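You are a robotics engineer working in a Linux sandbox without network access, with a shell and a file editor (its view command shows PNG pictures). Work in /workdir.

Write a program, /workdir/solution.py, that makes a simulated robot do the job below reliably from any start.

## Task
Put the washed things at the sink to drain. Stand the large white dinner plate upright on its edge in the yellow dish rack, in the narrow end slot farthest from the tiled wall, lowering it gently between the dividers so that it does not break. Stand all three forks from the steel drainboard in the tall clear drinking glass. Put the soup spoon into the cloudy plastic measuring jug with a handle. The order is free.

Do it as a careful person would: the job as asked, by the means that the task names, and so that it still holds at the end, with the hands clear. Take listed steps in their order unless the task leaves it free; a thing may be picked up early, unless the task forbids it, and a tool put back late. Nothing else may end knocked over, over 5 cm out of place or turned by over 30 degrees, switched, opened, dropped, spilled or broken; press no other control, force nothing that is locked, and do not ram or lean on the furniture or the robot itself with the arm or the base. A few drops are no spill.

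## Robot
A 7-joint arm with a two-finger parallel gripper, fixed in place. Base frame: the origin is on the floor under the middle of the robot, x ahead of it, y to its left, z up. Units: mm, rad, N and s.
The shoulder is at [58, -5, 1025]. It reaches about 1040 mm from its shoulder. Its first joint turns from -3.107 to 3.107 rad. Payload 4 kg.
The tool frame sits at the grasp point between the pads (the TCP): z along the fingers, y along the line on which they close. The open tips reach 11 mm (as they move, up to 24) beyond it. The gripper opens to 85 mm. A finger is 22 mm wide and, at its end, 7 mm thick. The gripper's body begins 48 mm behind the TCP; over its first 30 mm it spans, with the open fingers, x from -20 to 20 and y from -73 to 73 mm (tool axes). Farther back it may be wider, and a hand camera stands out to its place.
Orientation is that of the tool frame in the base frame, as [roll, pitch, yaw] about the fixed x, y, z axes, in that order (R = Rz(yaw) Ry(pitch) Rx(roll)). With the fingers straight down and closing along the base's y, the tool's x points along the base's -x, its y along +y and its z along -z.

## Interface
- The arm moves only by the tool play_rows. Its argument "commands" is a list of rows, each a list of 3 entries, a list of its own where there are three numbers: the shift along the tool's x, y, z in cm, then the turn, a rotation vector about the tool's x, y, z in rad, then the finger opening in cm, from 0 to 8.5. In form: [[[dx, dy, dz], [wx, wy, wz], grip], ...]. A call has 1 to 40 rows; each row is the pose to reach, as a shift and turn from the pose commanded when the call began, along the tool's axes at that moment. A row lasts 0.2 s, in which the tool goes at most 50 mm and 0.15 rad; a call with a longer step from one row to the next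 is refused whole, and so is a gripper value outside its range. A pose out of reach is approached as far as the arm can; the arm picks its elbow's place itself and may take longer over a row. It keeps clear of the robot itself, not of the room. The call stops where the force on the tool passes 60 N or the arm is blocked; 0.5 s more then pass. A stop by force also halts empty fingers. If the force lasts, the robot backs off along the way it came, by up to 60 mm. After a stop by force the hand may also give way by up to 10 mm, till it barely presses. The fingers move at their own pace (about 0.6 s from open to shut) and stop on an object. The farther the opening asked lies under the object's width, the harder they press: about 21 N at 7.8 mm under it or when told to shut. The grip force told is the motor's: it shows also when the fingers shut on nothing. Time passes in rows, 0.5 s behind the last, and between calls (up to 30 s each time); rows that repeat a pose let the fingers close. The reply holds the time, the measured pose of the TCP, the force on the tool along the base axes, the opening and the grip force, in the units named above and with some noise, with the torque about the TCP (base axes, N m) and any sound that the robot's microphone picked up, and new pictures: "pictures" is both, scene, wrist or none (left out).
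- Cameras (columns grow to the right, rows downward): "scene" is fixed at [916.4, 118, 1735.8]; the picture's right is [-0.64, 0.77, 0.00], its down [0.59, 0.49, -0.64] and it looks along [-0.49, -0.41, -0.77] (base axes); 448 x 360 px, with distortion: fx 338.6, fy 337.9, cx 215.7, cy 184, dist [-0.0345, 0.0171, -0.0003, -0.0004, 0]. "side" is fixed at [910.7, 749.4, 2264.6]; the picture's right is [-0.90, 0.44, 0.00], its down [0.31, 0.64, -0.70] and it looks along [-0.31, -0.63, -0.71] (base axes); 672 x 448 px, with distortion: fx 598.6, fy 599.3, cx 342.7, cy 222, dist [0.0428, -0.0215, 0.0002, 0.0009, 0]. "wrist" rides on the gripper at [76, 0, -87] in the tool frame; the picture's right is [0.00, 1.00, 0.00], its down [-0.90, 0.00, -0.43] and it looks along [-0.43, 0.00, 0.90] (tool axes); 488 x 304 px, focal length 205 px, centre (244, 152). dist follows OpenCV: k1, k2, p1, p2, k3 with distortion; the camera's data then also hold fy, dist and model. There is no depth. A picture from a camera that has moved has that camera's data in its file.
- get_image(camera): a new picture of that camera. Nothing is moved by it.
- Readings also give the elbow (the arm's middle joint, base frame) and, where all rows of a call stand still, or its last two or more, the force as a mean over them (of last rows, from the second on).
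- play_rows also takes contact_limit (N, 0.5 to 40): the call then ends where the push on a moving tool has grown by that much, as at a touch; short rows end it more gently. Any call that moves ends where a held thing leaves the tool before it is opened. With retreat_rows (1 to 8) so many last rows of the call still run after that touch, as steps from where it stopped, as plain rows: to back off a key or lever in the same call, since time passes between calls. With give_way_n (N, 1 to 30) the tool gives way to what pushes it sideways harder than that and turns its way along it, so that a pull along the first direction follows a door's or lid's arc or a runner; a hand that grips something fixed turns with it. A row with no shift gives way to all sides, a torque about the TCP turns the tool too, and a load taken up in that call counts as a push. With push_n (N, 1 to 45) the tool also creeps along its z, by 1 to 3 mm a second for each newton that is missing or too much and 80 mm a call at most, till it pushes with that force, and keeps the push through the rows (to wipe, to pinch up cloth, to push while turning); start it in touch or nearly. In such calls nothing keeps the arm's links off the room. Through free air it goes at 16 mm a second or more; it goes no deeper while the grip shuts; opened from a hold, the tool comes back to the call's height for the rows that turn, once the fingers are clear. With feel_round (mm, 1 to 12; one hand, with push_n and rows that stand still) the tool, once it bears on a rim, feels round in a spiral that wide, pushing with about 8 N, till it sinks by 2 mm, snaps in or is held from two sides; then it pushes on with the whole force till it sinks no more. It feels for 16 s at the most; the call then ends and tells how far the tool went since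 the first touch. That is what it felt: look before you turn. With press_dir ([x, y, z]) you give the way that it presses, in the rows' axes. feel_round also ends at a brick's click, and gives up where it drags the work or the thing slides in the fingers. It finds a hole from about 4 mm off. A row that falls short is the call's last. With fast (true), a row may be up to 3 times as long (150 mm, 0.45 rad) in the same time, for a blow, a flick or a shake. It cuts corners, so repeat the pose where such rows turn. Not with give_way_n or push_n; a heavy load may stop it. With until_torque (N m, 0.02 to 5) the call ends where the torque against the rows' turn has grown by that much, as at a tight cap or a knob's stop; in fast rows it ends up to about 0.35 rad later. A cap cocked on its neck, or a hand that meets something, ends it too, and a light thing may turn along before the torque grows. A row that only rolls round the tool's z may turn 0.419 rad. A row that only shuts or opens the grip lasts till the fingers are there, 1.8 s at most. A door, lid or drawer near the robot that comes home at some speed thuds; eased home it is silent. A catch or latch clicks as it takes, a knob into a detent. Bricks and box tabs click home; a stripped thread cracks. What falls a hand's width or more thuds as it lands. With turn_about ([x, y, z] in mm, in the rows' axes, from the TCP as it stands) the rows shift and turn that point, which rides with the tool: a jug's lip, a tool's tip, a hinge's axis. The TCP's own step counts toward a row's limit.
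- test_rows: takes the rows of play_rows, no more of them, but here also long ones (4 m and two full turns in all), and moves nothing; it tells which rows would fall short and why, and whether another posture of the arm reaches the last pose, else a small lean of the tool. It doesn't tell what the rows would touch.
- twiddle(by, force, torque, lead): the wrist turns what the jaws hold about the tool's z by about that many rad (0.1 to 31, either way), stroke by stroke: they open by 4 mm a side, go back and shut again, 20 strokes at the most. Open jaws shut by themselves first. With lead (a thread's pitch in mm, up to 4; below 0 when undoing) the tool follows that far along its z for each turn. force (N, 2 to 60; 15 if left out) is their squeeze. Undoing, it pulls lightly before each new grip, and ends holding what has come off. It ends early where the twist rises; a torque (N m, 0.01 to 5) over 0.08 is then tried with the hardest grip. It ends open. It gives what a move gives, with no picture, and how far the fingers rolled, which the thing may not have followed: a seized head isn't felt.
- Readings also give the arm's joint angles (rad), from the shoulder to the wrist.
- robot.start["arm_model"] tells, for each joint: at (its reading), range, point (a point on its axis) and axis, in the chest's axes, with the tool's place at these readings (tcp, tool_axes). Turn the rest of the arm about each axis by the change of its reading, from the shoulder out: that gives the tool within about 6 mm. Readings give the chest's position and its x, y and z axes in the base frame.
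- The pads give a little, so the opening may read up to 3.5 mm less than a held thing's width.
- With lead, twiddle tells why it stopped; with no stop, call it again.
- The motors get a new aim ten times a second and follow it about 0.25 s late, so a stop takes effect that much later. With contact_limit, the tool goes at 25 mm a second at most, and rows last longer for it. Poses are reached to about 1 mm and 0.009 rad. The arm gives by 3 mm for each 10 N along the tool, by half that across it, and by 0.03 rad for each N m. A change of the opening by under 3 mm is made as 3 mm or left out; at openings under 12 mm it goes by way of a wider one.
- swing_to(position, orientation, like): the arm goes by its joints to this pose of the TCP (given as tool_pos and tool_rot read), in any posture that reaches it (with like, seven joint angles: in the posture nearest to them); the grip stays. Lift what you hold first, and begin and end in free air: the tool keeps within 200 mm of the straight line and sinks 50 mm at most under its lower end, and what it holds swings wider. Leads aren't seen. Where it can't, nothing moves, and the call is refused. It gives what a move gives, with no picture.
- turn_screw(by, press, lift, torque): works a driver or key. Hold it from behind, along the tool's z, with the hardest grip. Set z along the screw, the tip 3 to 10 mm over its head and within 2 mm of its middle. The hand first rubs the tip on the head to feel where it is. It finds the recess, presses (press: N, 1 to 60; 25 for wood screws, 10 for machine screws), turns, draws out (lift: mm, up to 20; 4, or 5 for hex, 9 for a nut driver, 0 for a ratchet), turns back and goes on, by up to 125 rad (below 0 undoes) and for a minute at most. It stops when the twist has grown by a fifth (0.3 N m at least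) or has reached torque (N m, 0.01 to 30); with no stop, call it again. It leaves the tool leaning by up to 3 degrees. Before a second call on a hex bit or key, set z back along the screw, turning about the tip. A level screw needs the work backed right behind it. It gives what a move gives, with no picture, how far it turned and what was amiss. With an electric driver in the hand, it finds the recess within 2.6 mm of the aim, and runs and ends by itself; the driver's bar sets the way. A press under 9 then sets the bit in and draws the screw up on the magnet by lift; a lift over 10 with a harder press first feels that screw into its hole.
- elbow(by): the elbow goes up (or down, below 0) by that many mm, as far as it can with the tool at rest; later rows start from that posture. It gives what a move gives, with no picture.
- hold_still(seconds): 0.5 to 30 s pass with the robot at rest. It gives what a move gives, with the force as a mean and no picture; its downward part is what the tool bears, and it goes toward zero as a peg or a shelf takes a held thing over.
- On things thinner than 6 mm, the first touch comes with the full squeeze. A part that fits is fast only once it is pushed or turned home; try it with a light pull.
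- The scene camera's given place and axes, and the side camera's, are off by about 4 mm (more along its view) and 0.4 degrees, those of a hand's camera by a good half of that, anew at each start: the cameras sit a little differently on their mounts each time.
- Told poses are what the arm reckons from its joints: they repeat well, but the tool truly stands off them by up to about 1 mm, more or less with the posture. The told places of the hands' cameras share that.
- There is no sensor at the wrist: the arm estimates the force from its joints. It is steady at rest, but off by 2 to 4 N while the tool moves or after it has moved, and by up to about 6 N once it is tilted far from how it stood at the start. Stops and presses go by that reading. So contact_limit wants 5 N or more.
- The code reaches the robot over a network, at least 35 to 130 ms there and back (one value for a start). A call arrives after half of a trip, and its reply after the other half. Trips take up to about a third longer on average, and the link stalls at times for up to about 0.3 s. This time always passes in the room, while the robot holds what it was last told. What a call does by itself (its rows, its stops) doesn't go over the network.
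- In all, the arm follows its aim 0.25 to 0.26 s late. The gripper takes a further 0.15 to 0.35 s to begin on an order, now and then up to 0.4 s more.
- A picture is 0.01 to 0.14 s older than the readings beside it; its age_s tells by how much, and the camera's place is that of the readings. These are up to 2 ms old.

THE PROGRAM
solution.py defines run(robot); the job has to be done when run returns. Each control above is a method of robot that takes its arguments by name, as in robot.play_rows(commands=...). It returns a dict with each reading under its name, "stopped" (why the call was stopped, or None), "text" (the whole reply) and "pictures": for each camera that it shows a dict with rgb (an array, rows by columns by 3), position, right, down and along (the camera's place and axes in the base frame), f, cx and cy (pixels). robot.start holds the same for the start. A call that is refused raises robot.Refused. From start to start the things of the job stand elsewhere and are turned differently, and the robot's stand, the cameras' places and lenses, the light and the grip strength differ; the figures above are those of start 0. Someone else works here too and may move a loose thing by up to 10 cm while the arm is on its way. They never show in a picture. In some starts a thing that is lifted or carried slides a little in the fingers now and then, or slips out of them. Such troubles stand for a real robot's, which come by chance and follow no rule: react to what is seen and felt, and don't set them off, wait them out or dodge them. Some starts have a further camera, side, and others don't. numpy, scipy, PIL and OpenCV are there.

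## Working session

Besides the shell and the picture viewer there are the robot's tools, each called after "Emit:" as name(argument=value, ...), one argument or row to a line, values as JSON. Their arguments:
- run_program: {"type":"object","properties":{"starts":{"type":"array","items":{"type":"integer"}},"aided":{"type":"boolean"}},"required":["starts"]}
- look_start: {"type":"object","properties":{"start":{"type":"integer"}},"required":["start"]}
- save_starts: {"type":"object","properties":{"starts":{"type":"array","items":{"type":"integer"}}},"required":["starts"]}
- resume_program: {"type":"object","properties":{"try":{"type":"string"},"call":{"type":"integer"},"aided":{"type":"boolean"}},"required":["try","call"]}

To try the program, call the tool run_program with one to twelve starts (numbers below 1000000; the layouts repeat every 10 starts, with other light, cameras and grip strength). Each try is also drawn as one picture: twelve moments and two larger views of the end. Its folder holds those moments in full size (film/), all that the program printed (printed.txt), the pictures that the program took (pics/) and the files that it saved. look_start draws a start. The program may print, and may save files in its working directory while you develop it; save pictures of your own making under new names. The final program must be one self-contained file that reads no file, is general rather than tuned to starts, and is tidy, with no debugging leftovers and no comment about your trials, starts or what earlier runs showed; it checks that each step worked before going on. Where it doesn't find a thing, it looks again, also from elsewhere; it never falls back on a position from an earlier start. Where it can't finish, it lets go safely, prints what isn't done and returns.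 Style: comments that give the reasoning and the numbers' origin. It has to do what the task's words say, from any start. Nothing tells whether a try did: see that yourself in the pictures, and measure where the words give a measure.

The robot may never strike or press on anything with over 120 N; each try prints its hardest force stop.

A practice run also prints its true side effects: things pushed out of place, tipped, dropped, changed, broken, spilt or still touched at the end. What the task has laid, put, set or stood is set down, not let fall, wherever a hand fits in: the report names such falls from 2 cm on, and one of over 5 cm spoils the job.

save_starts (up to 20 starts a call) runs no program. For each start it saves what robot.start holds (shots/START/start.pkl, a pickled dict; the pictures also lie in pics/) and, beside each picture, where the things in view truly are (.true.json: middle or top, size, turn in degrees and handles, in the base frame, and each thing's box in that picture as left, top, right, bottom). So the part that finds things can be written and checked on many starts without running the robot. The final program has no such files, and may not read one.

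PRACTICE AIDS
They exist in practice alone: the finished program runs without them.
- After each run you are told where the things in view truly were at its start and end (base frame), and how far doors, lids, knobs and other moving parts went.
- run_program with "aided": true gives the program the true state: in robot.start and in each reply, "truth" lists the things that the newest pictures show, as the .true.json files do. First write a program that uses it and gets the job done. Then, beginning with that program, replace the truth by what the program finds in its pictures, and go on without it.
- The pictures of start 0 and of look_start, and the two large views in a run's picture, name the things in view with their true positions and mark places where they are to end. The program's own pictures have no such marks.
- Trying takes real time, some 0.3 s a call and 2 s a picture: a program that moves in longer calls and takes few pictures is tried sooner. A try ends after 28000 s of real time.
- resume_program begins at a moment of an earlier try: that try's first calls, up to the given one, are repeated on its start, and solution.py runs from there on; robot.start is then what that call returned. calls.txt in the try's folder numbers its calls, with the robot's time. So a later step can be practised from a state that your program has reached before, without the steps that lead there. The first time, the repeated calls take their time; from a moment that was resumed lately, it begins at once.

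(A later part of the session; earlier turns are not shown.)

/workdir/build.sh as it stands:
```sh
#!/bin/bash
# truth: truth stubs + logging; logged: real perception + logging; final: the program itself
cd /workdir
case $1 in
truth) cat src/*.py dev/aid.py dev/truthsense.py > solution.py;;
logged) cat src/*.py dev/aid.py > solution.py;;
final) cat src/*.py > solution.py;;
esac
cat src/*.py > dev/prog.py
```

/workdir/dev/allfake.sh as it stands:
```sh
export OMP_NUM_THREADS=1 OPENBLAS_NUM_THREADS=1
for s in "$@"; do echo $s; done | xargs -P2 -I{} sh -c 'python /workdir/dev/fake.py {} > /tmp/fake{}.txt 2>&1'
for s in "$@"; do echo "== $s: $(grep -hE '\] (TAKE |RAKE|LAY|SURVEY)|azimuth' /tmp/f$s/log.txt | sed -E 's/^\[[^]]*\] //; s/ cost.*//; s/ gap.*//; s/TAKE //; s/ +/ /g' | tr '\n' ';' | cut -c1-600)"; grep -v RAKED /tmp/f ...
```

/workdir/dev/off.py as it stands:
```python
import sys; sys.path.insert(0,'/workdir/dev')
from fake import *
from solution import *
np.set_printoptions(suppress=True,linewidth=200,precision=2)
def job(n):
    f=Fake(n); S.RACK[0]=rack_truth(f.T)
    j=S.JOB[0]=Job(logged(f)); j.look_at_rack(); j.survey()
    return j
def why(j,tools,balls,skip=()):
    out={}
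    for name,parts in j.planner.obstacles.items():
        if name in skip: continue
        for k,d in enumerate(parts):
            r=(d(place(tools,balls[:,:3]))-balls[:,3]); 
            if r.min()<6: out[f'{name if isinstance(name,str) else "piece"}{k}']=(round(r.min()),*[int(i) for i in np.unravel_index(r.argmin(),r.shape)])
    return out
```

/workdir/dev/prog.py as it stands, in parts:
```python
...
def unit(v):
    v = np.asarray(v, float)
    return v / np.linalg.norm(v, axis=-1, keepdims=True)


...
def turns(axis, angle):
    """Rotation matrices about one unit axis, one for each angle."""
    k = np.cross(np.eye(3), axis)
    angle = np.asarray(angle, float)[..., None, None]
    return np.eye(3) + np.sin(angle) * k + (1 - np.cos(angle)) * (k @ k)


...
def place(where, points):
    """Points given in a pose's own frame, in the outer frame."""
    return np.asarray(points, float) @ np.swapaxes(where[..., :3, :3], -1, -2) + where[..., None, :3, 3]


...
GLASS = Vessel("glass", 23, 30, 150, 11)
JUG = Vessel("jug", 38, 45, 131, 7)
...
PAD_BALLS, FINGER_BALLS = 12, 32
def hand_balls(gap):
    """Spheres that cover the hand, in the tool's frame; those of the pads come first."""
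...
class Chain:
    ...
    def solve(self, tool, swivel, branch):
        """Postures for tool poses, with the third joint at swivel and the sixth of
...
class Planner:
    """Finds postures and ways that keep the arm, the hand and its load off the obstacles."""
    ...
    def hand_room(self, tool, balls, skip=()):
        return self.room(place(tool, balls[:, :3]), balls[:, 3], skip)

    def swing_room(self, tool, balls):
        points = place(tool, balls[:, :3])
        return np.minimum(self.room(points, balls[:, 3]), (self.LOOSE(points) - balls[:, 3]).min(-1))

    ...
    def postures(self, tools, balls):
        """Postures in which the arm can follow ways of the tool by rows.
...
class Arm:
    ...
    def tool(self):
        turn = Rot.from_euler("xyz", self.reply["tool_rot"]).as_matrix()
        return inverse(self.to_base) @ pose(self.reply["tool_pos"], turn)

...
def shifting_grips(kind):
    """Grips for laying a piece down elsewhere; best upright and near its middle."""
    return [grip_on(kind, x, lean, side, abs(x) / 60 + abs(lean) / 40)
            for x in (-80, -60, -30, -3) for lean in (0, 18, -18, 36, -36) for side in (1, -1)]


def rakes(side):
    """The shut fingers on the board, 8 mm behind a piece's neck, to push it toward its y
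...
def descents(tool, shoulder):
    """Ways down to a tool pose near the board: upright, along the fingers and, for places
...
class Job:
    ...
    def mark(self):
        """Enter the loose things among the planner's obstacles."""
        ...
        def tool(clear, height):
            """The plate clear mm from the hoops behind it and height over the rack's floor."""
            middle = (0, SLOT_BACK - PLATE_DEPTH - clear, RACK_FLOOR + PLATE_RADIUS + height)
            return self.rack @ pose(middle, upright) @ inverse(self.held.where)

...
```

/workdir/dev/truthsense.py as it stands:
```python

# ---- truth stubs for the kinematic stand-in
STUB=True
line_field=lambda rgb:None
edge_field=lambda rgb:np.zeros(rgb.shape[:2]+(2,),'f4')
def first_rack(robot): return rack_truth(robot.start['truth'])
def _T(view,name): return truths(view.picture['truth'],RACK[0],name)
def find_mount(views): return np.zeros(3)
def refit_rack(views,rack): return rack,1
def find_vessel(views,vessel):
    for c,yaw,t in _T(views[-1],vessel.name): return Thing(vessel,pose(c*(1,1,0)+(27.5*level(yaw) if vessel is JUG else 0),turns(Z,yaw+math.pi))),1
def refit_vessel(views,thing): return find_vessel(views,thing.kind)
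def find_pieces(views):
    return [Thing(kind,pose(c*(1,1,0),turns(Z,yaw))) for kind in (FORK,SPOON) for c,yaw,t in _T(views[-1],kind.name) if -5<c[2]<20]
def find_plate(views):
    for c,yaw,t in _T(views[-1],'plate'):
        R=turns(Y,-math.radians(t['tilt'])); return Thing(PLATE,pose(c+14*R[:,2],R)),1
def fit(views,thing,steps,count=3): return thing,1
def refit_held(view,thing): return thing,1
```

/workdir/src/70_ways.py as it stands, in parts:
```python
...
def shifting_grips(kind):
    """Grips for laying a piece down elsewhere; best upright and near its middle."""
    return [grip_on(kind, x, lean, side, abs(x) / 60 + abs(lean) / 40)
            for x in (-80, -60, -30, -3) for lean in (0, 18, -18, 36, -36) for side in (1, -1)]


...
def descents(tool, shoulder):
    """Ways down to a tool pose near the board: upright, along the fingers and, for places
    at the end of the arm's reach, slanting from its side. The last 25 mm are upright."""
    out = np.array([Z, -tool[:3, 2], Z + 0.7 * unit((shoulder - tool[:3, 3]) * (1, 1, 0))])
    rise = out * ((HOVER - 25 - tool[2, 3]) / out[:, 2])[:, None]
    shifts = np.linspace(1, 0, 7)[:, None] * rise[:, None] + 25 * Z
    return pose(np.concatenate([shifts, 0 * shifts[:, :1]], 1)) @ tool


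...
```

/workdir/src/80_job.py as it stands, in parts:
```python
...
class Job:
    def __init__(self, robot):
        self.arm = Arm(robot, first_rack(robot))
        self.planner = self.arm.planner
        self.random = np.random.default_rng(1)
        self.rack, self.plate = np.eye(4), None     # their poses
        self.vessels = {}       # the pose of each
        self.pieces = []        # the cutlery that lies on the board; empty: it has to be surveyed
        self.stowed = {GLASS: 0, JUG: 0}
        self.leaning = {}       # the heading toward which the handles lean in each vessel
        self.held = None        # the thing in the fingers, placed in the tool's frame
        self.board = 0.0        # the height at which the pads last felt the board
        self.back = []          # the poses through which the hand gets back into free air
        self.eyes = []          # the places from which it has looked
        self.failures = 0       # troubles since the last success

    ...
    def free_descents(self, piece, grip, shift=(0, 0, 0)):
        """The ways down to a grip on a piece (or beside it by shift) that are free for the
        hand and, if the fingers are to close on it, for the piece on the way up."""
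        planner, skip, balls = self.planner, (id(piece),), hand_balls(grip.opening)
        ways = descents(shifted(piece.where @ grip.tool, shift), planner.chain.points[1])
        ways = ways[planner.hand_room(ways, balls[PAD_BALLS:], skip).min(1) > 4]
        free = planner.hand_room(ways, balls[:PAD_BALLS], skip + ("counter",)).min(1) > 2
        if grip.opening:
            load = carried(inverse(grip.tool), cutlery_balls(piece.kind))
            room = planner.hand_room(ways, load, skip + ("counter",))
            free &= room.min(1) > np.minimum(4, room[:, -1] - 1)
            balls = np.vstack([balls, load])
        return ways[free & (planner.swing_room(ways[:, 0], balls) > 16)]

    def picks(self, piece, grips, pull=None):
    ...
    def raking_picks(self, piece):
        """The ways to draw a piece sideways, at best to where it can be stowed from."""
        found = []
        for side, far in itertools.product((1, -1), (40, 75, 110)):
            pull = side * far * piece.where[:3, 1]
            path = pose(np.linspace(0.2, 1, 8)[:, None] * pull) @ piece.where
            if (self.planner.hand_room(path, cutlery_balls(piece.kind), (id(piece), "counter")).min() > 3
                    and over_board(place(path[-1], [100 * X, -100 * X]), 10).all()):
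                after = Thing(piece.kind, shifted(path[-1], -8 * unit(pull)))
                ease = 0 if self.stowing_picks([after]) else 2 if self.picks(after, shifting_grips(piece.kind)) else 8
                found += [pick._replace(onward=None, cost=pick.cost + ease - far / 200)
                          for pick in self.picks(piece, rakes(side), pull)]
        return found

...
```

View /workdir/shots/5/pics/000_side.png

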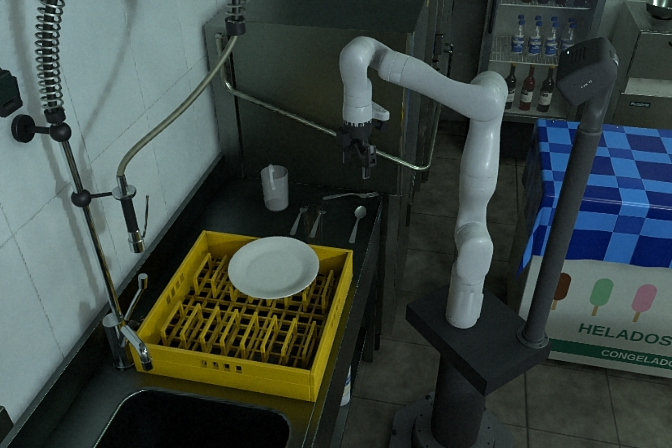

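```bash
cd /workdir && cat > t.py <<'E'
import sys; sys.path.insert(0,'/workdir/dev')
from off import *
j=job(9)
p=[p for p in j.pieces if abs(p.where[0,3]-375)<5][0]
j.pieces=[p]; j.stowed={GLASS:2,JUG:1}; j.mark()
for g in shifting_grips(p.kind):
    balls=hand_balls(g.opening)
    ways=descents(p.where@g.tool,j.planner.chain.points[1])
    out=[]
    for w in ways:
        q,sp=j.planner.chain.solve(w[None,None],Planner.SWIVEL[:,None],Planner.BRANCH[:,None])
        out.append((why(j,w,balls[PAD_BALLS:],(id(p),)), int((sp.min(-1)>0.06).sum()), round(float(j.planner.swing_room(w[0],balls))), len(j.planner.postures(w[None],balls)[0])))
    print(round(place(g.tool,[24*Z])[0,0]),round(math.degrees(math.asin(g.tool[0,2]))),int(np.sign(g.tool[0,0])),out)
E
python t.py 2>&1 | cut -c1-330
```

```text
-80 0 1 [({'jug0': (0, 7, 25), 'handles in jug0': (-21, 5, 25)}, 0, 6, 0), ({'jug0': (0, 7, 25), 'handles in jug0': (-21, 5, 25)}, 0, 6, 0), ({'jug0': (-10, 4, 4), 'handles in jug0': (-34, 4, 16)}, 17, -4, 15)]
-80 0 -1 [({'jug0': (-4, 7, 27), 'handles in jug0': (-29, 7, 30)}, 0, 6, 0), ({'jug0': (-4, 7, 27), 'handles in jug0': (-29, 7, 30)}, 0, 6, 0), ({'jug0': (-10, 4, 7), 'handles in jug0': (-34, 4, 18)}, 17, -4, 15)]
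-77 18 1 [({'jug0': (-23, 7, 12), 'handles in jug0': (-41, 7, 21)}, 15, 7, 15), ({'jug0': (-23, 7, 12), 'handles in jug0': (-41, 7, 21)}, 15, -6, 15), ({'jug0': (-23, 7, 12), 'handles in jug0': (-44, 5, 17)}, 17, -6, 15)]
-77 18 -1 [({'jug0': (-23, 7, 15), 'jug1': (-6, 6, 27), 'jug2': (-6, 6, 27), 'jug3': (-4, 7, 27), 'handles in jug0': (-41, 7, 21)}, 15, 7, 15), ({'jug0': (-23, 7, 15), 'jug1': (-6, 6, 27), 'jug2': (-6, 6, 27), 'jug3': (-4, 7, 27), 'handles in jug0': (-41, 7, 21)}, 15, -6, 15), ({'jug0': (-23, 7, 15), 'jug1': (-6, 6, 27), 'jug2':
-83 -18 1 [({'handles in jug0': (0, 6, 25)}, 0, 6, 0), ({'handles in jug0': (0, 6, 25)}, 0, 35, 0), ({'jug0': (2, 4, 4), 'handles in jug0': (-24, 3, 0)}, 13, -6, 9)]
-83 -18 -1 [({'jug0': (4, 7, 27), 'handles in jug0': (-22, 6, 27)}, 0, 6, 0), ({'jug0': (4, 7, 27), 'handles in jug0': (-22, 6, 27)}, 0, 35, 0), ({'jug0': (2, 4, 7), 'handles in jug0': (-24, 3, 3)}, 13, -6, 11)]
-75 36 1 [({'jug0': (-46, 7, 12), 'jug1': (-2, 7, 20), 'jug2': (2, 6, 25), 'handles in jug0': (-45, 5, 17)}, 15, 8, 0), ({'dishwasher0': (-18, 0, 24), 'jug0': (-46, 7, 12), 'jug1': (-3, 5, 25), 'jug2': (-3, 5, 25), 'handles in jug0': (-45, 5, 17)}, 15, -18, 0), ({'jug0': (-46, 7, 12), 'jug1': (-8, 5, 25), 'jug2': (-5, 5, 25), 'h
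-75 36 -1 [({'jug0': (-46, 7, 15), 'jug1': (-22, 7, 30), 'jug2': (-23, 7, 30), 'jug3': (-18, 6, 27), 'jug4': (-17, 7, 27), 'jug5': (-7, 7, 27), 'handles in jug0': (-45, 5, 19)}, 15, 8, 0), ({'dishwasher0': (-18, 0, 24), 'dishwasher2': (-18, 0, 27), 'jug0': (-46, 7, 15), 'jug1': (-22, 7, 30), 'jug2': (-23, 7, 30), 'jug3': (-18, 6
-85 -36 1 [({}, 0, 8, 0), ({}, 0, 28, 0), ({'handles in jug0': (-21, 2, 0)}, 0, -5, 0)]
-85 -36 -1 [({'handles in jug0': (3, 6, 27)}, 0, 8, 0), ({'handles in jug0': (3, 6, 27)}, 0, 28, 0), ({'handles in jug0': (-21, 2, 3)}, 0, -5, 0)]
-60 0 1 [({'handles in jug0': (-12, 5, 25)}, 0, 23, 0), ({'handles in jug0': (-12, 5, 25)}, 0, 23, 0), ({'handles in jug0': (-29, 5, 25)}, 17, -5, 15)]
-60 0 -1 [({'jug0': (-5, 7, 27), 'handles in jug0': (-28, 7, 30)}, 0, 23, 0), ({'jug0': (-5, 7, 27), 'handles in jug0': (-28, 7, 30)}, 0, 23, 0), ({'jug0': (-5, 7, 27), 'handles in jug0': (-33, 5, 27)}, 17, -5, 15)]
-57 18 1 [({'jug0': (-5, 7, 20), 'handles in jug0': (-34, 7, 21)}, 15, 23, 15), ({'jug0': (-5, 7, 20), 'handles in jug0': (-34, 7, 21)}, 15, -6, 15), ({'jug0': (-5, 7, 20), 'handles in jug0': (-41, 5, 25)}, 17, -6, 15)]
-57 18 -1 [({'jug0': (-5, 7, 20), 'jug1': (5, 6, 27), 'handles in jug0': (-44, 7, 30)}, 15, 23, 15), ({'jug0': (-5, 7, 20), 'jug1': (5, 6, 27), 'handles in jug0': (-44, 7, 30)}, 15, -6, 15), ({'jug0': (-7, 5, 27), 'jug1': (5, 5, 27), 'handles in jug0': (-44, 7, 30)}, 17, -6, 15)]
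-63 -18 1 [({}, 0, 23, 0), ({}, 0, 35, 0), ({'handles in jug0': (-14, 2, 0)}, 13, -6, 0)]
-63 -18 -1 [({'handles in jug0': (-13, 6, 27)}, 0, 23, 0), ({'handles in jug0': (-13, 6, 27)}, 0, 35, 0), ({'handles in jug0': (-14, 2, 3)}, 13, -6, 0)]
-55 36 1 [({'jug0': (-26, 6, 12), 'handles in jug0': (-42, 5, 20)}, 15, 21, 11), ({'dishwasher0': (-2, 0, 24), 'jug0': (-26, 6, 12), 'handles in jug0': (-45, 5, 17)}, 15, -5, 0), ({'jug0': (-26, 6, 12), 'jug1': (1, 5, 25), 'handles in jug0': (-48, 4, 25)}, 15, -5, 11)]
-55 36 -1 [({'jug0': (-26, 6, 15), 'jug1': (-31, 7, 30), 'jug2': (-28, 7, 30), 'jug3': (-8, 7, 30), 'jug4': (-5, 7, 27), 'jug5': (-3, 7, 27), 'handles in jug0': (-42, 5, 20)}, 15, 21, 11), ({'dishwasher0': (-2, 0, 24), 'dishwasher2': (-4, 1, 28), 'jug0': (-26, 6, 15), 'jug1': (-31, 7, 30), 'jug2': (-28, 7, 30), 'jug3': (-14, 5, 
-65 -36 1 [({}, 0, 24, 0), ({}, 0, 17, 0), ({'handles in jug0': (-4, 2, 0)}, 0, -5, 0)]
-65 -36 -1 [({}, 0, 24, 0), ({}, 0, 17, 0), ({'handles in jug0': (-4, 2, 3)}, 0, -5, 0)]
-30 0 1 [({}, 0, 36, 0), ({}, 0, 36, 0), ({'handles in jug0': (-8, 5, 25)}, 17, -5, 15)]
-30 0 -1 [({'jug0': (3, 7, 27), 'handles in jug0': (-19, 7, 30)}, 0, 36, 0), ({'jug0': (3, 7, 27), 'handles in jug0': (-19, 7, 30)}, 0, 36, 0), ({'jug0': (3, 7, 27), 'handles in jug0': (-33, 5, 27)}, 17, -5, 15)]
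-28 18 1 [({'handles in jug0': (-16, 7, 21)}, 17, 35, 15), ({'handles in jug0': (-20, 4, 25)}, 15, 11, 15), ({'handles in jug0': (-31, 5, 25)}, 17, -5, 15)]
-28 18 -1 [({'jug0': (-5, 6, 27), 'handles in jug0': (-44, 7, 30)}, 17, 35, 15), ({'jug0': (-5, 6, 27), 'handles in jug0': (-44, 7, 30)}, 15, 11, 15), ({'jug0': (-11, 5, 27), 'handles in jug0': (-44, 7, 30)}, 17, -5, 15)]
-32 -18 1 [({}, 0, 35, 0), ({}, 0, 35, 0), ({}, 0, -2, 0)]
-32 -18 -1 [({}, 0, 35, 0), ({}, 0, 35, 0), ({'handles in jug0': (-3, 5, 27)}, 0, -2, 0)]
-25 36 1 [({'jug0': (-12, 7, 20), 'handles in jug0': (-41, 6, 21)}, 15, 33, 11), ({'jug0': (-12, 7, 20), 'handles in jug0': (-41, 6, 21)}, 15, -5, 0), ({'jug0': (-19, 5, 25), 'handles in jug0': (-49, 4, 25)}, 15, -3, 11)]
-25 36 -1 [({'jug0': (-21, 7, 30), 'jug1': (-15, 7, 30), 'jug2': (2, 7, 30), 'handles in jug0': (-41, 5, 30)}, 15, 25, 11), ({'jug0': (-21, 7, 30), 'jug1': (-15, 7, 30), 'jug2': (-3, 4, 27), 'handles in jug0': (-41, 6, 21)}, 15, -5, 0), ({'jug0': (-25, 4, 27), 'jug1': (-15, 7, 30), 'jug2': (2, 4, 27), 'handles in jug0': (-50, 3,
-35 -36 1 [({}, 0, 36, 0), ({'wall0': (-1, 0, 24)}, 0, -1, 0), ({}, 0, 2, 0)]
-35 -36 -1 [({}, 0, 36, 0), ({'wall0': (-1, 0, 24)}, 0, -1, 0), ({}, 0, 2, 0)]
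-3 0 1 [({}, 0, 36, 0), ({}, 0, 36, 0), ({}, 17, 16, 15)]
-3 0 -1 [({'handles in jug0': (-2, 5, 27)}, 0, 36, 0), ({'handles in jug0': (-2, 5, 27)}, 0, 36, 0), ({'handles in jug0': (-19, 5, 27)}, 17, 16, 15)]
-1 18 1 [({'handles in jug0': (3, 5, 25)}, 17, 35, 8), ({'handles in jug0': (-7, 4, 25)}, 15, 32, 15), ({'handles in jug0': (-22, 4, 25)}, 17, 17, 15)]
-1 18 -1 [({'jug0': (0, 7, 30), 'handles in jug0': (-35, 7, 30)}, 17, 35, 8), ({'jug0': (0, 7, 30), 'handles in jug0': (-35, 7, 30)}, 15, 32, 15), ({'jug0': (-9, 5, 27), 'handles in jug0': (-37, 5, 27)}, 17, 17, 15)]
-5 -18 1 [({}, 0, 35, 0), ({}, 0, 35, 0), ({}, 0, 15, 0)]
-5 -18 -1 [({}, 0, 35, 0), ({}, 0, 35, 0), ({}, 0, 15, 0)]
2 36 1 [({'jug0': (-1, 7, 21), 'handles in jug0': (-38, 7, 22)}, 15, 36, 13), ({'jug0': (-1, 7, 21), 'handles in jug0': (-38, 7, 22)}, 15, -5, 0), ({'jug0': (-10, 5, 25), 'handles in jug0': (-48, 4, 25)}, 15, 16, 13)]
2 36 -1 [({'jug0': (-29, 7, 30), 'handles in jug0': (-40, 5, 30)}, 15, 25, 13), ({'jug0': (-29, 7, 30), 'handles in jug0': (-40, 5, 30)}, 15, -5, 0), ({'jug0': (-29, 7, 30), 'jug1': (4, 4, 27), 'handles in jug0': (-50, 3, 27)}, 15, 16, 13)]
-8 -36 1 [({'rack3': (-2, 7, 28)}, 0, 36, 0), ({'wall0': (-17, 0, 24), 'rack1': (1, 5, 27), 'rack3': (-2, 7, 28)}, 0, -17, 0), ({'rack3': (-2, 7, 28)}, 0, 16, 0)]
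-8 -36 -1 [({}, 0, 36, 0), ({'wall0': (-17, 0, 24)}, 0, -17, 0), ({}, 0, 16, 0)]
```

```bash
cd /workdir && cat > t.py <<'E'
import sys; sys.path.insert(0,'/workdir/dev')
from off import *
j=job(5)
p=[p for p in j.pieces if abs(p.where[0,3]-634)<5][0]
j.pieces=[p]; j.stowed={GLASS:2,JUG:1}; j.mark()
side=-1 if p.where[0,1]>0 else 1
print(side)
for g in rakes(side):
    balls=hand_balls(0)
    ways=descents(p.where@g.tool,j.planner.chain.points[1])
    out=[]
    for w in ways:
        q,sp=j.planner.chain.solve(w[None,None],Planner.SWIVEL[:,None],Planner.BRANCH[:,None])
        a=why(j,w,balls[PAD_BALLS:],(id(p),))
        if all(v[0]>-8 for v in a.values()): out.append((a, int((sp.min(-1)>0.06).sum()), round(float(j.planner.swing_room(w[0],balls))), len(j.planner.postures(w[None],balls)[0])))
    t=p.where@g.tool
    if out: print(t[:3,3].round(),t[:3,2].round(2),t[:3,0].round(2),out)
E
python t.py 2>&1 | cut -c1-330
```

```text
-1
[ 655. -136.   26.] [ 0.35 -0.31 -0.88] [-0.67  0.58 -0.47] [({'dishwasher0': (1, 6, 13), 'dishwasher2': (-7, 5, 25)}, 13, 25, 11)]
[ 655. -131.   24.] [ 0.35 -0.31 -0.88] [-0.66 -0.75  0.  ] [({'dishwasher0': (1, 6, 12), 'dishwasher2': (-7, 3, 12)}, 11, 30, 9), ({'dishwasher0': (1, 6, 12), 'dishwasher2': (-7, 4, 12)}, 14, 37, 12)]
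[ 654. -131.   23.] [ 0.5  -0.44 -0.74] [0.66 0.75 0.  ] [({'dishwasher0': (0, 6, 27), 'handles in jug0': (-5, 4, 28)}, 7, 25, 6), ({'dishwasher0': (0, 6, 27)}, 12, 39, 10)]
[ 654. -135.   25.] [ 0.5  -0.44 -0.74] [-0.56  0.49 -0.67] [({'handles in jug0': (-4, 3, 30)}, 9, 21, 7), ({}, 12, 36, 10)]
[ 654. -131.   23.] [ 0.5  -0.44 -0.74] [-0.66 -0.75  0.  ] [({}, 6, 25, 5), ({}, 10, 39, 8)]
[ 650. -128.   24.] [ 0.46 -0.09 -0.88] [0.19 0.98 0.  ] [({'dishwasher0': (5, 6, 15), 'dishwasher2': (6, 3, 15)}, 15, 37, 15), ({'dishwasher0': (5, 6, 15), 'dishwasher2': (-2, 4, 13)}, 13, 37, 13)]
[ 653. -132.   26.] [ 0.46 -0.09 -0.88] [-0.87  0.17 -0.47] [({'dishwasher2': (-4, 5, 25)}, 17, 35, 17), ({'dishwasher2': (-7, 5, 25)}, 16, 35, 16)]
[ 650. -128.   24.] [ 0.46 -0.09 -0.88] [-0.19 -0.98 -0.  ] [({'dishwasher0': (5, 6, 12), 'dishwasher2': (6, 3, 12)}, 15, 37, 15), ({'dishwasher0': (5, 6, 12), 'dishwasher2': (-2, 4, 14)}, 13, 37, 13)]
[ 650. -128.   23.] [ 0.66 -0.13 -0.74] [0.19 0.98 0.  ] [({}, 13, 39, 11), ({}, 13, 39, 11)]
[ 652. -132.   25.] [ 0.66 -0.13 -0.74] [-0.73  0.14 -0.67] [({'handles in glass0': (-4, 0, 27)}, 15, -4, 13), ({}, 15, 36, 13)]
[ 650. -128.   23.] [ 0.66 -0.13 -0.74] [-0.19 -0.98 -0.  ] [({}, 13, 39, 11), ({}, 13, 39, 11)]
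[ 648. -138.   24.] [ 0.44  0.15 -0.88] [-0.33  0.95  0.  ] [({'dishwasher2': (1, 4, 13)}, 13, 37, 13), ({'dishwasher2': (-3, 4, 13)}, 12, 37, 12)]
[ 652. -137.   26.] [ 0.44  0.15 -0.88] [-0.83 -0.29 -0.47] [({'dishwasher2': (-6, 5, 25)}, 13, 35, 13), ({'dishwasher2': (-7, 5, 25)}, 12, 35, 12)]
[ 648. -138.   24.] [ 0.44  0.15 -0.88] [ 0.33 -0.95 -0.  ] [({'dishwasher2': (1, 4, 14)}, 12, 37, 12), ({'dishwasher2': (-3, 4, 14)}, 11, 37, 11)]
[ 647. -138.   23.] [ 0.63  0.22 -0.74] [-0.33  0.95  0.  ] [({}, 12, 39, 9), ({}, 11, 39, 7)]
[ 650. -137.   25.] [ 0.63  0.22 -0.74] [-0.7  -0.24 -0.67] [({}, 14, 36, 10), ({}, 15, 36, 11)]
[ 647. -138.   23.] [ 0.63  0.22 -0.74] [ 0.33 -0.95 -0.  ] [({}, 11, 39, 9), ({}, 11, 39, 7)]
[ 655. -145.   23.] [ 0.44  0.5  -0.74] [-0.75  0.66  0.  ] [({'dishwasher2': (-2, 5, 25)}, 6, 39, 0), ({'dishwasher2': (-3, 5, 25)}, 10, 39, 3)]
[ 654. -140.   25.] [ 0.44  0.5  -0.74] [-0.49 -0.56 -0.67] [({'dishwasher0': (4, 6, 12), 'dishwasher2': (1, 4, 12)}, 12, 36, 1), ({'dishwasher0': (4, 6, 12), 'dishwasher2': (0, 4, 12)}, 14, 36, 7)]
```

```bash
cd /workdir && python - <<'E'
import re
def sub(f,a,b):
    s=open(f).read(); assert s.count(a)==1,(f,a,s.count(a)); open(f,'w').write(s.replace(a,b))
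sub('src/70_ways.py',"for x in (-80, -60, -30, -3) for lean","for x in (-80, -60, -30, -3, 12) for lean")
sub('src/70_ways.py',"""    out = np.array([Z, -tool[:3, 2], Z + 0.7 * unit((shoulder - tool[:3, 3]) * (1, 1, 0))])
""","""    home = turns(Z, (-0.7, 0, 0.7)) @ unit((shoulder - tool[:3, 3]) * (1, 1, 0))
    out = np.vstack([Z, -tool[:3, 2], Z + 0.7 * home])
""")
sub('src/80_job.py',"""        free = planner.hand_room(ways, balls[:PAD_BALLS], skip + ("counter",)).min(1) > 2
""","""        ways = ways[planner.swing_room(ways[:, 0], balls) > 16]
        free = planner.hand_room(ways, balls[:PAD_BALLS], skip + ("counter",)).min(1) > 2
""")
sub('src/80_job.py',"""            balls = np.vstack([balls, load])
        return ways[free & (planner.swing_room(ways[:, 0], balls) > 16)]
""","""        return ways[free]
""")
sub('src/80_job.py',"""        for side, far in itertools.product((1, -1), (40, 75, 110)):
            pull = side * far * piece.where[:3, 1]
""","""        # The rubber pads take it along also when they go at a slant.
        for side, slant, far in itertools.product((1, -1), (0, 0.4, -0.4), (40, 75, 110)):
            pull = side * far * turns(Z, slant) @ piece.where[:3, 1]
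""")
sub('src/80_job.py',"cost=pick.cost + ease - far / 200)","cost=pick.cost + ease + abs(slant) - far / 200)")
sub('src/80_job.py',"""        self.back = []          # the poses through""","""        self.way = None         # the poses of the tool that were last planned
        self.back = []          # the poses through""")
E
./build.sh truth; time bash dev/allfake.sh 5 9
```

```text
== 5: SURVEY;spoon [ 474. -193.] 0deg at x -54 lean 42;fork [477. 2.] 0deg at x -56 lean 28;fork [477. -63.] 0deg at x -3 lean 0;LAY_DOWN;fork [ 465. -178.] 10deg at x -54 lean 42;RAKE fork [ 634. -139.] -71deg at x 3 lean 28;SURVEY;fork [ 533. -132.] -71deg at x -3 lean 0;LAY_DOWN;fork [ 536. -120.] -56deg at x -55 lean 35;SURVEY; azimuth 227;
      1 All done.
      1 [274 t288] END pictures 76 cpu 30
== 9: SURVEY;spoon [ 474. -193.] 0deg at x -54 lean 42;fork [ 511. -129.] 9deg at x -56 lean 28;RAKE fork [375. 131.] 144deg at x 3 lean 12;SURVEY;fork [415. 185.] 144deg at x 17 lean 36;LAY_DOWN;fork [426. 114.] 16deg at x -54 lean 42;RAKE fork [618. 182.] 100deg at x 5 lean 28;SURVEY;fork [519. 205.] 100deg at x 17 lean 36;LAY_DOWN;fork [447. 188.] 38deg at x -54 lean 42;SURVEY; azimuth 227;
      1 All done.
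      1 [324 t380] END pictures 87 cpu 90
real	1m30.861s
user	1m56.992s
sys	0m3.708s
```

```bash
cd /workdir && ./build.sh logged
```

```text
(no output)
```

Emit:
run_program(
  starts=[40,45,49],
  aided=true,
)

```text
start 40: the program ran to its end; ended at 824 s after 342 calls; force stops 0; side effects: none; picture: runs/011_start40/film.png
truly, at the start (base frame, mm): dinner plate middle [594.0, -283.0, 945.0], turned -135.0 degrees; dish rack's front slot top [580.0, -116.0, 861.0], turned -135.0 degrees; fork middle [322.0, -639.0, 857.0], turned 140.0 degrees; tall glass middle [422.0, -462.0, 925.0], turned 105.0 degrees; fork middle [214.0, -610.0, 857.0], turned 138.0 degrees; fork middle [266.0, -466.0, 857.0], turned 48.0 degrees; soup spoon middle [219.0, -425.0, 857.0], turned -135.0 degrees; measuring jug middle [515.0, -620.0, 915.0], turned -65.0 degrees
truly, at the end (base frame, mm): dinner plate middle [592.0, -131.0, 975.0], turned 55.0 degrees; dish rack's front slot top [580.0, -116.0, 861.0], turned -135.0 degrees; fork middle [429.0, -465.0, 956.0], turned 162.0 degrees; tall glass middle [422.0, -462.0, 925.0], turned 105.0 degrees; fork middle [419.0, -463.0, 956.0], turned 162.0 degrees; fork middle [436.0, -468.0, 956.0], turned 162.0 degrees; soup spoon middle [542.0, -660.0, 945.0], turned 139.0 degrees; measuring jug middle [516.0, -621.0, 915.0], turned -65.0 degrees; dish rack middle [691.0, -226.0, 900.0], turned -135.0 degrees
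truly, parts that move: spray gun lever turns from 0 (shut) to 11 (open) degrees: -0 at the start, -0 to -0 on the way, -0 at the end; mixer tap lever turns from 0 (shut) to 48 (open) degrees: 0 at the start, 0 to 0 on the way, 0 at the end; dishwasher hood turns from 0 (shut) to 56 (open) degrees: -0 at the start, -0 to -0 on the way, -0 at the end; hood casing slides from 0 (shut) to 420 (open) mm: -0 at the start, -0 to -0 on the way, -0 at the end
Trouble: the fork has slipped out of the fingers.
All done.
[342 t824] END pictures 93 cpu 189

start 45: the program ran to its end; ended at 720 s after 313 calls; force stops 0; side effects: none; picture: runs/011_start45/film.png
truly, at the start (base frame, mm): dinner plate middle [523.0, -283.0, 945.0], turned -135.0 degrees; dish rack's front slot top [510.0, -116.0, 861.0], turned -135.0 degrees; fork middle [284.0, -565.0, 857.0], turned -135.0 degrees; tall glass middle [329.0, -395.0, 925.0], turned -160.0 degrees; fork middle [238.0, -519.0, 857.0], turned -135.0 degrees; fork middle [73.0, -576.0, 857.0], turned 154.0 degrees; soup spoon middle [148.0, -425.0, 857.0], turned -135.0 degrees; measuring jug middle [305.0, -699.0, 915.0], turned 72.0 degrees
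truly, at the end (base frame, mm): dinner plate middle [522.0, -131.0, 975.0], turned 55.0 degrees; dish rack's front slot top [510.0, -116.0, 861.0], turned -135.0 degrees; fork middle [345.0, -396.0, 956.0], turned 179.0 degrees; tall glass middle [329.0, -396.0, 925.0], turned -159.0 degrees; fork middle [336.0, -396.0, 956.0], turned 179.0 degrees; fork middle [327.0, -396.0, 956.0], turned 179.0 degrees; soup spoon middle [322.0, -684.0, 938.0], turned 138.0 degrees; measuring jug middle [305.0, -699.0, 915.0], turned 72.0 degrees; dish rack middle [620.0, -226.0, 900.0], turned -135.0 degrees; spray gun lever middle [828.0, -257.0, 1258.0], turned to -0.0 degrees (shut 0.0, open 11.0); spray gun middle [861.0, -251.0, 1282.0], turned -135.0 degrees; spray hose middle [727.0, -220.0, 1506.0]; mixer tap lever middle [886.0, -246.0, 1072.0], turned to 0.0 degrees (shut 0.0, open 48.0)
truly, parts that move: spray gun lever turns from 0 (shut) to 11 (open) degrees: -0 at the start, -0 to -0 on the way, -0 at the end; mixer tap lever turns from 0 (shut) to 48 (open) degrees: 0 at the start, 0 to 0 on the way, 0 at the end; dishwasher hood turns from 0 (shut) to 56 (open) degrees: -0 at the start, -0 to -0 on the way, -0 at the end; hood casing slides from 0 (shut) to 420 (open) mm: -0 at the start, -0 to -0 on the way, -0 at the end
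Trouble: the fork has slipped out of the fingers.
All done.
[313 t720] END pictures 87 cpu 127

start 49: the program ran to its end; ended at 806 s after 344 calls; force stops 0; side effects: none; picture: runs/011_start49/film.png
truly, at the start (base frame, mm): dinner plate middle [558.0, -248.0, 945.0], turned -135.0 degrees; dish rack's front slot top [545.0, -80.0, 861.0], turned -135.0 degrees; fork middle [347.0, -757.0, 857.0], turned -35.0 degrees; tall glass middle [369.0, -344.0, 925.0], turned -34.0 degrees; fork middle [482.0, -549.0, 857.0], turned 9.0 degrees; fork middle [202.0, -460.0, 857.0], turned -126.0 degrees; soup spoon middle [183.0, -390.0, 857.0], turned -135.0 degrees; measuring jug middle [303.0, -523.0, 915.0], turned 44.0 degrees
truly, at the end (base frame, mm): dinner plate middle [551.0, -101.0, 975.0], turned 55.0 degrees; dish rack's front slot top [545.0, -81.0, 861.0], turned -135.0 degrees; fork middle [347.0, -757.0, 857.0], turned -35.0 degrees; tall glass middle [369.0, -344.0, 925.0], turned -34.0 degrees; fork middle [494.0, -616.0, 857.0], turned 15.0 degrees; fork middle [381.0, -349.0, 955.0], turned 169.0 degrees; soup spoon middle [339.0, -519.0, 944.0], turned 137.0 degrees; measuring jug middle [303.0, -523.0, 915.0], turned 44.0 degrees; dish rack middle [656.0, -191.0, 900.0], turned -135.0 degrees; spray gun lever middle [863.0, -222.0, 1258.0], turned to -0.0 degrees (shut 0.0, open 11.0); spray gun middle [897.0, -215.0, 1282.0], turned -135.0 degrees; spray hose middle [762.0, -184.0, 1506.0]; mixer tap lever middle [921.0, -210.0, 1072.0], turned to 0.0 degrees (shut 0.0, open 48.0)
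truly, parts that move: spray gun lever turns from 0 (shut) to 11 (open) degrees: -0 at the start, -0 to -0 on the way, -0 at the end; mixer tap lever turns from 0 (shut) to 48 (open) degrees: 0 at the start, 0 to 0 on the way, 0 at the end; dishwasher hood turns from 0 (shut) to 56 (open) degrees: -0 at the start, -0 to -0 on the way, -0 at the end; hood casing slides from 0 (shut) to 420 (open) mm: -0 at the start, -0 to -0 on the way, -0 at the end
Trouble: the fork is no longer where it was.
Trouble: the fork is no longer where it was.
Trouble: the fork is no longer where it was.
Trouble: the fork is no longer where it was.
Trouble: the fork is no longer where it was.
Trouble: the fork is no longer where it was.
Trouble: the fork is no longer where it was.
Not done: 1 of 3 forks put into the glass; 1 of 1 spoon put into the jug
[344 t806] END pictures 101 cpu 228
```

```bash
cd /workdir && cut -c1-150 runs/011_start40/log.txt
```

```text
[4 t7]      TRUE fork [552.  32.   7.] yaw -85 tilt 0 z [ 0. 15.]
[4 t7]      TRUE fork [608. -65.   7.] yaw -87 tilt 0 z [ 0. 15.]
[4 t7]      TRUE fork [ 470. -130.    7.] yaw -177 tilt 0 z [ 0. 15.]
[4 t7]      TRUE spoon [ 474. -192.    7.] yaw 0 tilt 0 z [ 0. 15.]
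[4 t7]      TRUE glass [356. -23.  75.] yaw -120 tilt 0 z [  0. 150.]
[4 t7]      TRUE jug [402. 155.  65.] yaw 70 tilt 0 z [  0. 130.]
[4 t7]      TRUE plate [108. -28.  95.] yaw 0 tilt 2 z [ 76. 114.]
[4 t7]      TRUE rack [-1.  1. 50.] yaw 0 tilt 0 z [  0. 100.]
[6 t10]   look_at_rack rack 0.47 err [3.5 0.3] shift [-0.7  0. ] mount [-0.8 -0.5  3.7]
[6 t10]   look_at_rack  0.77 plate [103. -29.  95.] err [-0.9 -0.  -0.1] tilt 2
[6 t10] SURVEY
[27 t53]   locate find_vessel 0.64 jug [398. 152.  65.] err [-0.9 -0.8  0. ] tilt 0
[30 t60]   locate refit_vessel 0.62 jug [398. 153.  65.] err [-0.9 -0.4  0. ] tilt 0
[30 t60]   piece 0.90 spoon [ 470. -194.    7.] err [0.5 0.4 0.4] 0.1deg
[30 t60]   piece 0.75 fork [ 465. -131.    7.] err [-0.5  1.   0.4] -0.2deg
[30 t60]   piece 0.68 fork [604. -67.   7.] err [-0.8  0.   0.4] -0.1deg
[30 t60]   piece 0.66 fork [549.  29.   7.] err [ 0.3 -0.6  0.4] 0.4deg
[30 t60]   locate find_vessel 0.60 glass [353. -24.  75.] err [-0.1  0.2  0. ] tilt 0
[32 t70]   locate refit_vessel 0.60 glass [352. -24.  75.] err [-0.5  0.2  0. ] tilt 0
[32 t70] TAKE spoon [ 470. -194.] -0deg at x -55 lean 35 cost 1.8
[35 t76]   come_down  0.79 spoon [ 470. -194.    7.] err [0.5 0.5 0.4] 0.0deg
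[37 t83]   come_down  0.80 spoon [ 470. -193.    7.] err [0.3 0.7 0.4] 0.0deg
[41 t88]   come_down  0.79 spoon [ 470. -193.    7.] err [-0.   0.7  0.4] -0.0deg
[43 t94]   board 1.1 gap 16.0
[43 t94] STOW
[44 t94]   check_seat  0.70 spoon [ 469. -195.  183.] err [-0.2  0.8  0.5] tilt 0 slid 1 gap 16.0
[46 t98]   locate refit_vessel 0.51 jug [399. 153.  65.] err [-0.5 -0.4  0. ] tilt 0
[48 t102] stow/enter REFUSED it found no way there; nothing moved [-0.73  0.54 -0.02  0.82  0.4   1.3  -1.76] [-1.12  0.73  0.    0.52 -0.48  1.15 -2.
[49 t102] stow/enter REFUSED it found no way there; nothing moved [-0.73  0.54 -0.02  0.82  0.4   1.3  -1.76] [-1.22  0.75 -0.4   0.51 -0.12  1.12 -2.
[52 t106]   check_seat  0.63 spoon [408. 191. 326.] err [-0.9 -0.8 -1.6] tilt 91 slid 17 gap 15.2
[54 t109]   check_seat  0.66 spoon [409. 184. 321.] err [-1.1 -1.2 -0.8] tilt 84 slid 0 gap 15.2
[56 t113]   check_seat  0.60 spoon [408. 186. 240.] err [-1.2  0.5 -0.5] tilt 83 slid 1 gap 15.2
[58 t118]   stow  0.47 jug [398. 154.  65.] err [-1.   0.5  0. ] tilt 0
[62 t130] TAKE fork [ 465. -131.] -177deg at x -3 lean 0 cost 0.5
[66 t140]      TRUE spoon [412. 202.  95.] yaw -86 tilt 74 z [ -1. 191.]
[66 t140]   come_down  0.65 fork [ 465. -131.    7.] err [-0.5  0.6  0.4] -0.3deg
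[68 t148]   come_down  0.71 fork [ 465. -131.    7.] err [-1.   1.3  0.4] -0.3deg
[72 t153]   come_down  0.69 fork [ 464. -131.    7.] err [-1.2  1.2  0.4] -0.3deg
[74 t159]   board 0.3 gap 10.8
[74 t159] LAY_DOWN
[81 t188] TAKE fork [ 417. -169.] -14deg at x -55 lean 35 cost 2.4
[88 t204]      TRUE fork [ 414. -165.    7.] yaw -13 tilt 0 z [ 0. 15.]
[88 t204]   come_down  0.65 fork [ 411. -167.    7.] err [ 0.2 -0.1  0.4] -0.5deg
[90 t211]   come_down  0.70 fork [ 411. -167.    7.] err [0.4 0.5 0.4] -0.5deg
[94 t217]   come_down  0.67 fork [ 411. -167.    7.] err [0.4 0.5 0.4] -0.4deg
[96 t223]   board -0.1 gap 15.6
[96 t223] STOW
[97 t223]   check_seat  0.64 fork [ 411. -167.  183.] err [-0.4  0.7  1.9] tilt 0 slid 4 gap 15.6
[100 t228]   locate refit_vessel 0.49 glass [352. -25.  75.] err [-0.8 -0.5  0. ] tilt 0
[102 t232]   check_seat  0.50 fork [349. -20. 324.] err [-1.3  2.2 -1. ] tilt 92 slid 14 gap 15.6
[104 t234]   check_seat  0.51 fork [353. -25. 323.] err [-1.   1.  -1.1] tilt 86 slid 2 gap 15.6
[106 t238]   check_seat  0.49 fork [352. -26. 260.] err [-0.5 -0.1 -0.8] tilt 86 slid 1 gap 15.6
[108 t243]   stow  0.47 glass [352. -21.  75.] err [-0.8  2.6  0. ] tilt 0
[112 t254] TAKE fork [549.  29.] -85deg at x -3 lean 0 cost 0.8
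[116 t261]      TRUE fork [352. -13. 104.] yaw -59 tilt 78 z [  7. 202.]
[116 t261]   come_down  0.43 fork [549.  28.   7.] err [-0.  -1.3  0.4] -1.3deg
[118 t270]   come_down  0.58 fork [549.  30.   7.] err [-0.1  0.5  0.4] 0.2deg
[122 t276]   come_down  0.60 fork [549.  30.   7.] err [-0.1  0.2  0.4] 0.3deg
[124 t282]   board -0.2 gap 11.2
[124 t282] LAY_DOWN
[131 t311] TAKE fork [ 407. -137.] 43deg at x -54 lean 42 cost 2.7
[135 t317]      TRUE fork [ 409. -138.    7.] yaw 43 tilt 0 z [ 0. 15.]
[135 t317]   come_down  0.63 fork [ 406. -138.    7.] err [0.8 1.7 0.4] -0.0deg
[137 t325]   come_down  0.66 fork [ 406. -138.    7.] err [0.3 1.3 0.4] -0.4deg
[141 t330]   come_down  0.67 fork [ 405. -138.    7.] err [-0.2  1.1  0.4] -0.3deg
[143 t336]   board 0.2 gap 15.2
[143 t336] STOW
[144 t336]   check_seat  0.60 fork [ 406. -140.  183.] err [-0.5  0.2  0.9] tilt 0 slid 1 gap 15.2
[147 t342]   locate refit_vessel 0.44 glass [351. -24.  75.] err [-1.7  0.4  0. ] tilt 0
[152 t353]   check_seat  0.52 fork [351. -24. 324.] err [-0.6 -0.4 -0.2] tilt 88 slid 1 gap 15.2
[154 t356]   check_seat  0.52 fork [350. -23. 259.] err [-0.9  0.9 -0.7] tilt 88 slid 4 gap 15.2
[156 t362]   stow  0.49 glass [349. -21.  75.] err [-3.3  3.3  0. ] tilt 0
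[160 t373] TAKE fork [604. -67.] -87deg at x -80 lean 0 cost 2.9
[164 t378]   come_down  0.65 fork [603. -68.   7.] err [-1.4 -0.5  0.4] -0.2deg
[166 t387]   come_down  0.66 fork [604. -67.   7.] err [-0.5  0.6  0.4] -0.1deg
[170 t393]   come_down  0.64 fork [604. -66.   7.] err [-0.5  1.   0.4] -0.1deg
[172 t396] take STOP stopped in row 5: the held thing left the tool; th F [0.9, -0.7, 0.7] z 63.6 gap 0.0
[172 t396] !! take: the fork has slipped out of the fingers
[172 t396]   board 0.1 gap 0.0
[173 t404] SURVEY
[201 t469]   locate refit_vessel 0.60 jug [398. 153.  65.] err [-1.2 -1.4  0. ] tilt 0
[201 t469]   piece 0.70 fork [604. -65.   7.] err [-0.   0.8  0.4] 0.1deg
[201 t469]   locate refit_vessel 0.48 glass [352. -21.  75.] err [-0.6  2.7  0. ] tilt 0
[201 t469] RAKE fork [604. -65.] -88deg at x 3 lean 12 cost 2.3
[204 t502]   come_down  0.49 fork [605. -67.   7.] err [ 0.3 -1.4  0.4] 0.3deg
[206 t511]   come_down  0.60 fork [605. -66.   7.] err [0.6 0.2 0.4] 0.4deg
[210 t517]   come_down  0.48 fork [604. -64.   7.] err [-0.1  2.4  0.4] 0.2deg
[212 t527] SURVEY
[217 t536]      TRUE fork [537. -65.   7.] yaw -87 tilt 0 z [ 0. 15.]
[235 t572]   locate refit_vessel 0.62 jug [399. 153.  65.] err [-0.6 -1.4  0. ] tilt 0
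[235 t572]   piece 0.72 fork [534. -67.   7.] err [ 0.3 -0.1  0.4] 0.3deg
[235 t572]   locate refit_vessel 0.54 glass [351. -23.  75.] err [-1.5  1.3  0. ] tilt 0
[235 t572] TAKE fork [534. -67.] -87deg at x -3 lean 0 cost 0.8
[240 t590]   come_down  0.60 fork [533. -68.   7.] err [-0.2 -0.6  0.4] 0.2deg
[242 t597]   come_down  0.60 fork [534. -67.   7.] err [-0.1 -0.3  0.4] 0.0deg
[246 t603]   come_down  0.57 fork [533. -67.   7.] err [-0.3 -0.3  0.4] -0.1deg
[248 t609]   board 0.0 gap 11.2
[248 t609] LAY_DOWN
[254 t636] TAKE fork [ 448. -196.] -5deg at x -54 lean 42 cost 2.1
[258 t641]      TRUE fork [ 451. -195.    7.] yaw -5 tilt 0 z [ 0. 15.]
[258 t641]   come_down  0.68 fork [ 449. -196.    7.] err [1.9 0.7 0.4] 0.3deg
[260 t648]   come_down  0.70 fork [ 448. -196.    7.] err [0.9 0.7 0.4] 0.4deg
[264 t654]   come_down  0.69 fork [ 448. -196.    7.] err [0.9 1.  0.4] 0.4deg
[266 t660]   board -0.1 gap 15.6
[266 t660] STOW
[267 t660]   check_seat  0.65 fork [ 447. -196.  184.] err [0.2 0.4 1.7] tilt 0 slid 3 gap 15.6
[270 t666]   locate refit_vessel 0.55 glass [352. -22.  75.] err [-0.5  1.6  0. ] tilt 0
[274 t674]   check_seat  0.51 fork [352. -22. 323.] err [-0.3 -0.2  0.2] tilt 89 slid 1 gap 15.6
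[276 t677]   check_seat  0.50 fork [351. -21. 260.] err [-1.3  0.7  0.1] tilt 88 slid 3 gap 15.6
[278 t683]   stow  0.47 glass [352. -23.  75.] err [-1.   1.4  0. ] tilt 0
[282 t694] SURVEY
[303 t729]   locate refit_vessel 0.58 jug [399. 152.  65.] err [-0.8 -2.9  0. ] tilt 0
[303 t729]   locate refit_vessel 0.52 glass [352. -23.  75.] err [-0.3  1.3  0. ] tilt 0
[309 t744]   look_at_rack rack 0.37 err [-1.4  1.3] shift [-5.   1.1] mount [-0.8 -0.5  3.7]
[309 t744]   look_at_rack  0.83 plate [104. -28.  95.] err [-0.1  0.3 -0.1] tilt 2
[309 t744] TAKE_PLATE
[314 t762]   take_plate  0.73 plate [105. -28.  95.] err [0.1 0.4 0.3] tilt 2
[316 t768]   take_plate  0.64 plate [104. -28.  95.] err [-0.8 -0.   0.3] tilt 2
[318 t773]   azimuth 227 gap 7.2
[321 t777]   check_seat  0.47 plate [103. -30. 130.] err [-3.5  3.8  1. ] tilt 8 slid 2 gap 4.4
[324 t792]   check_seat  0.54 plate [  -5. -150.  251.] err [ 4.  -1.6  3. ] tilt 89 slid 2 gap 3.6
[324 t792] LOWER_PLATE
[340 t821]      TRUE plate [   2. -137.  125.] yaw -170 tilt 76 z [-43. 293.]
[340 t821]   rack_plate  0.38 plate [  15. -152.  130.] err [ 17.  -15.5   5. ] tilt 76
[342 t824]   rack_plate  0.52 plate [   2. -139.  128.] err [ 3.5 -2.   3.2] tilt 76
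[342 t824] END pictures 93 cpu 189
```

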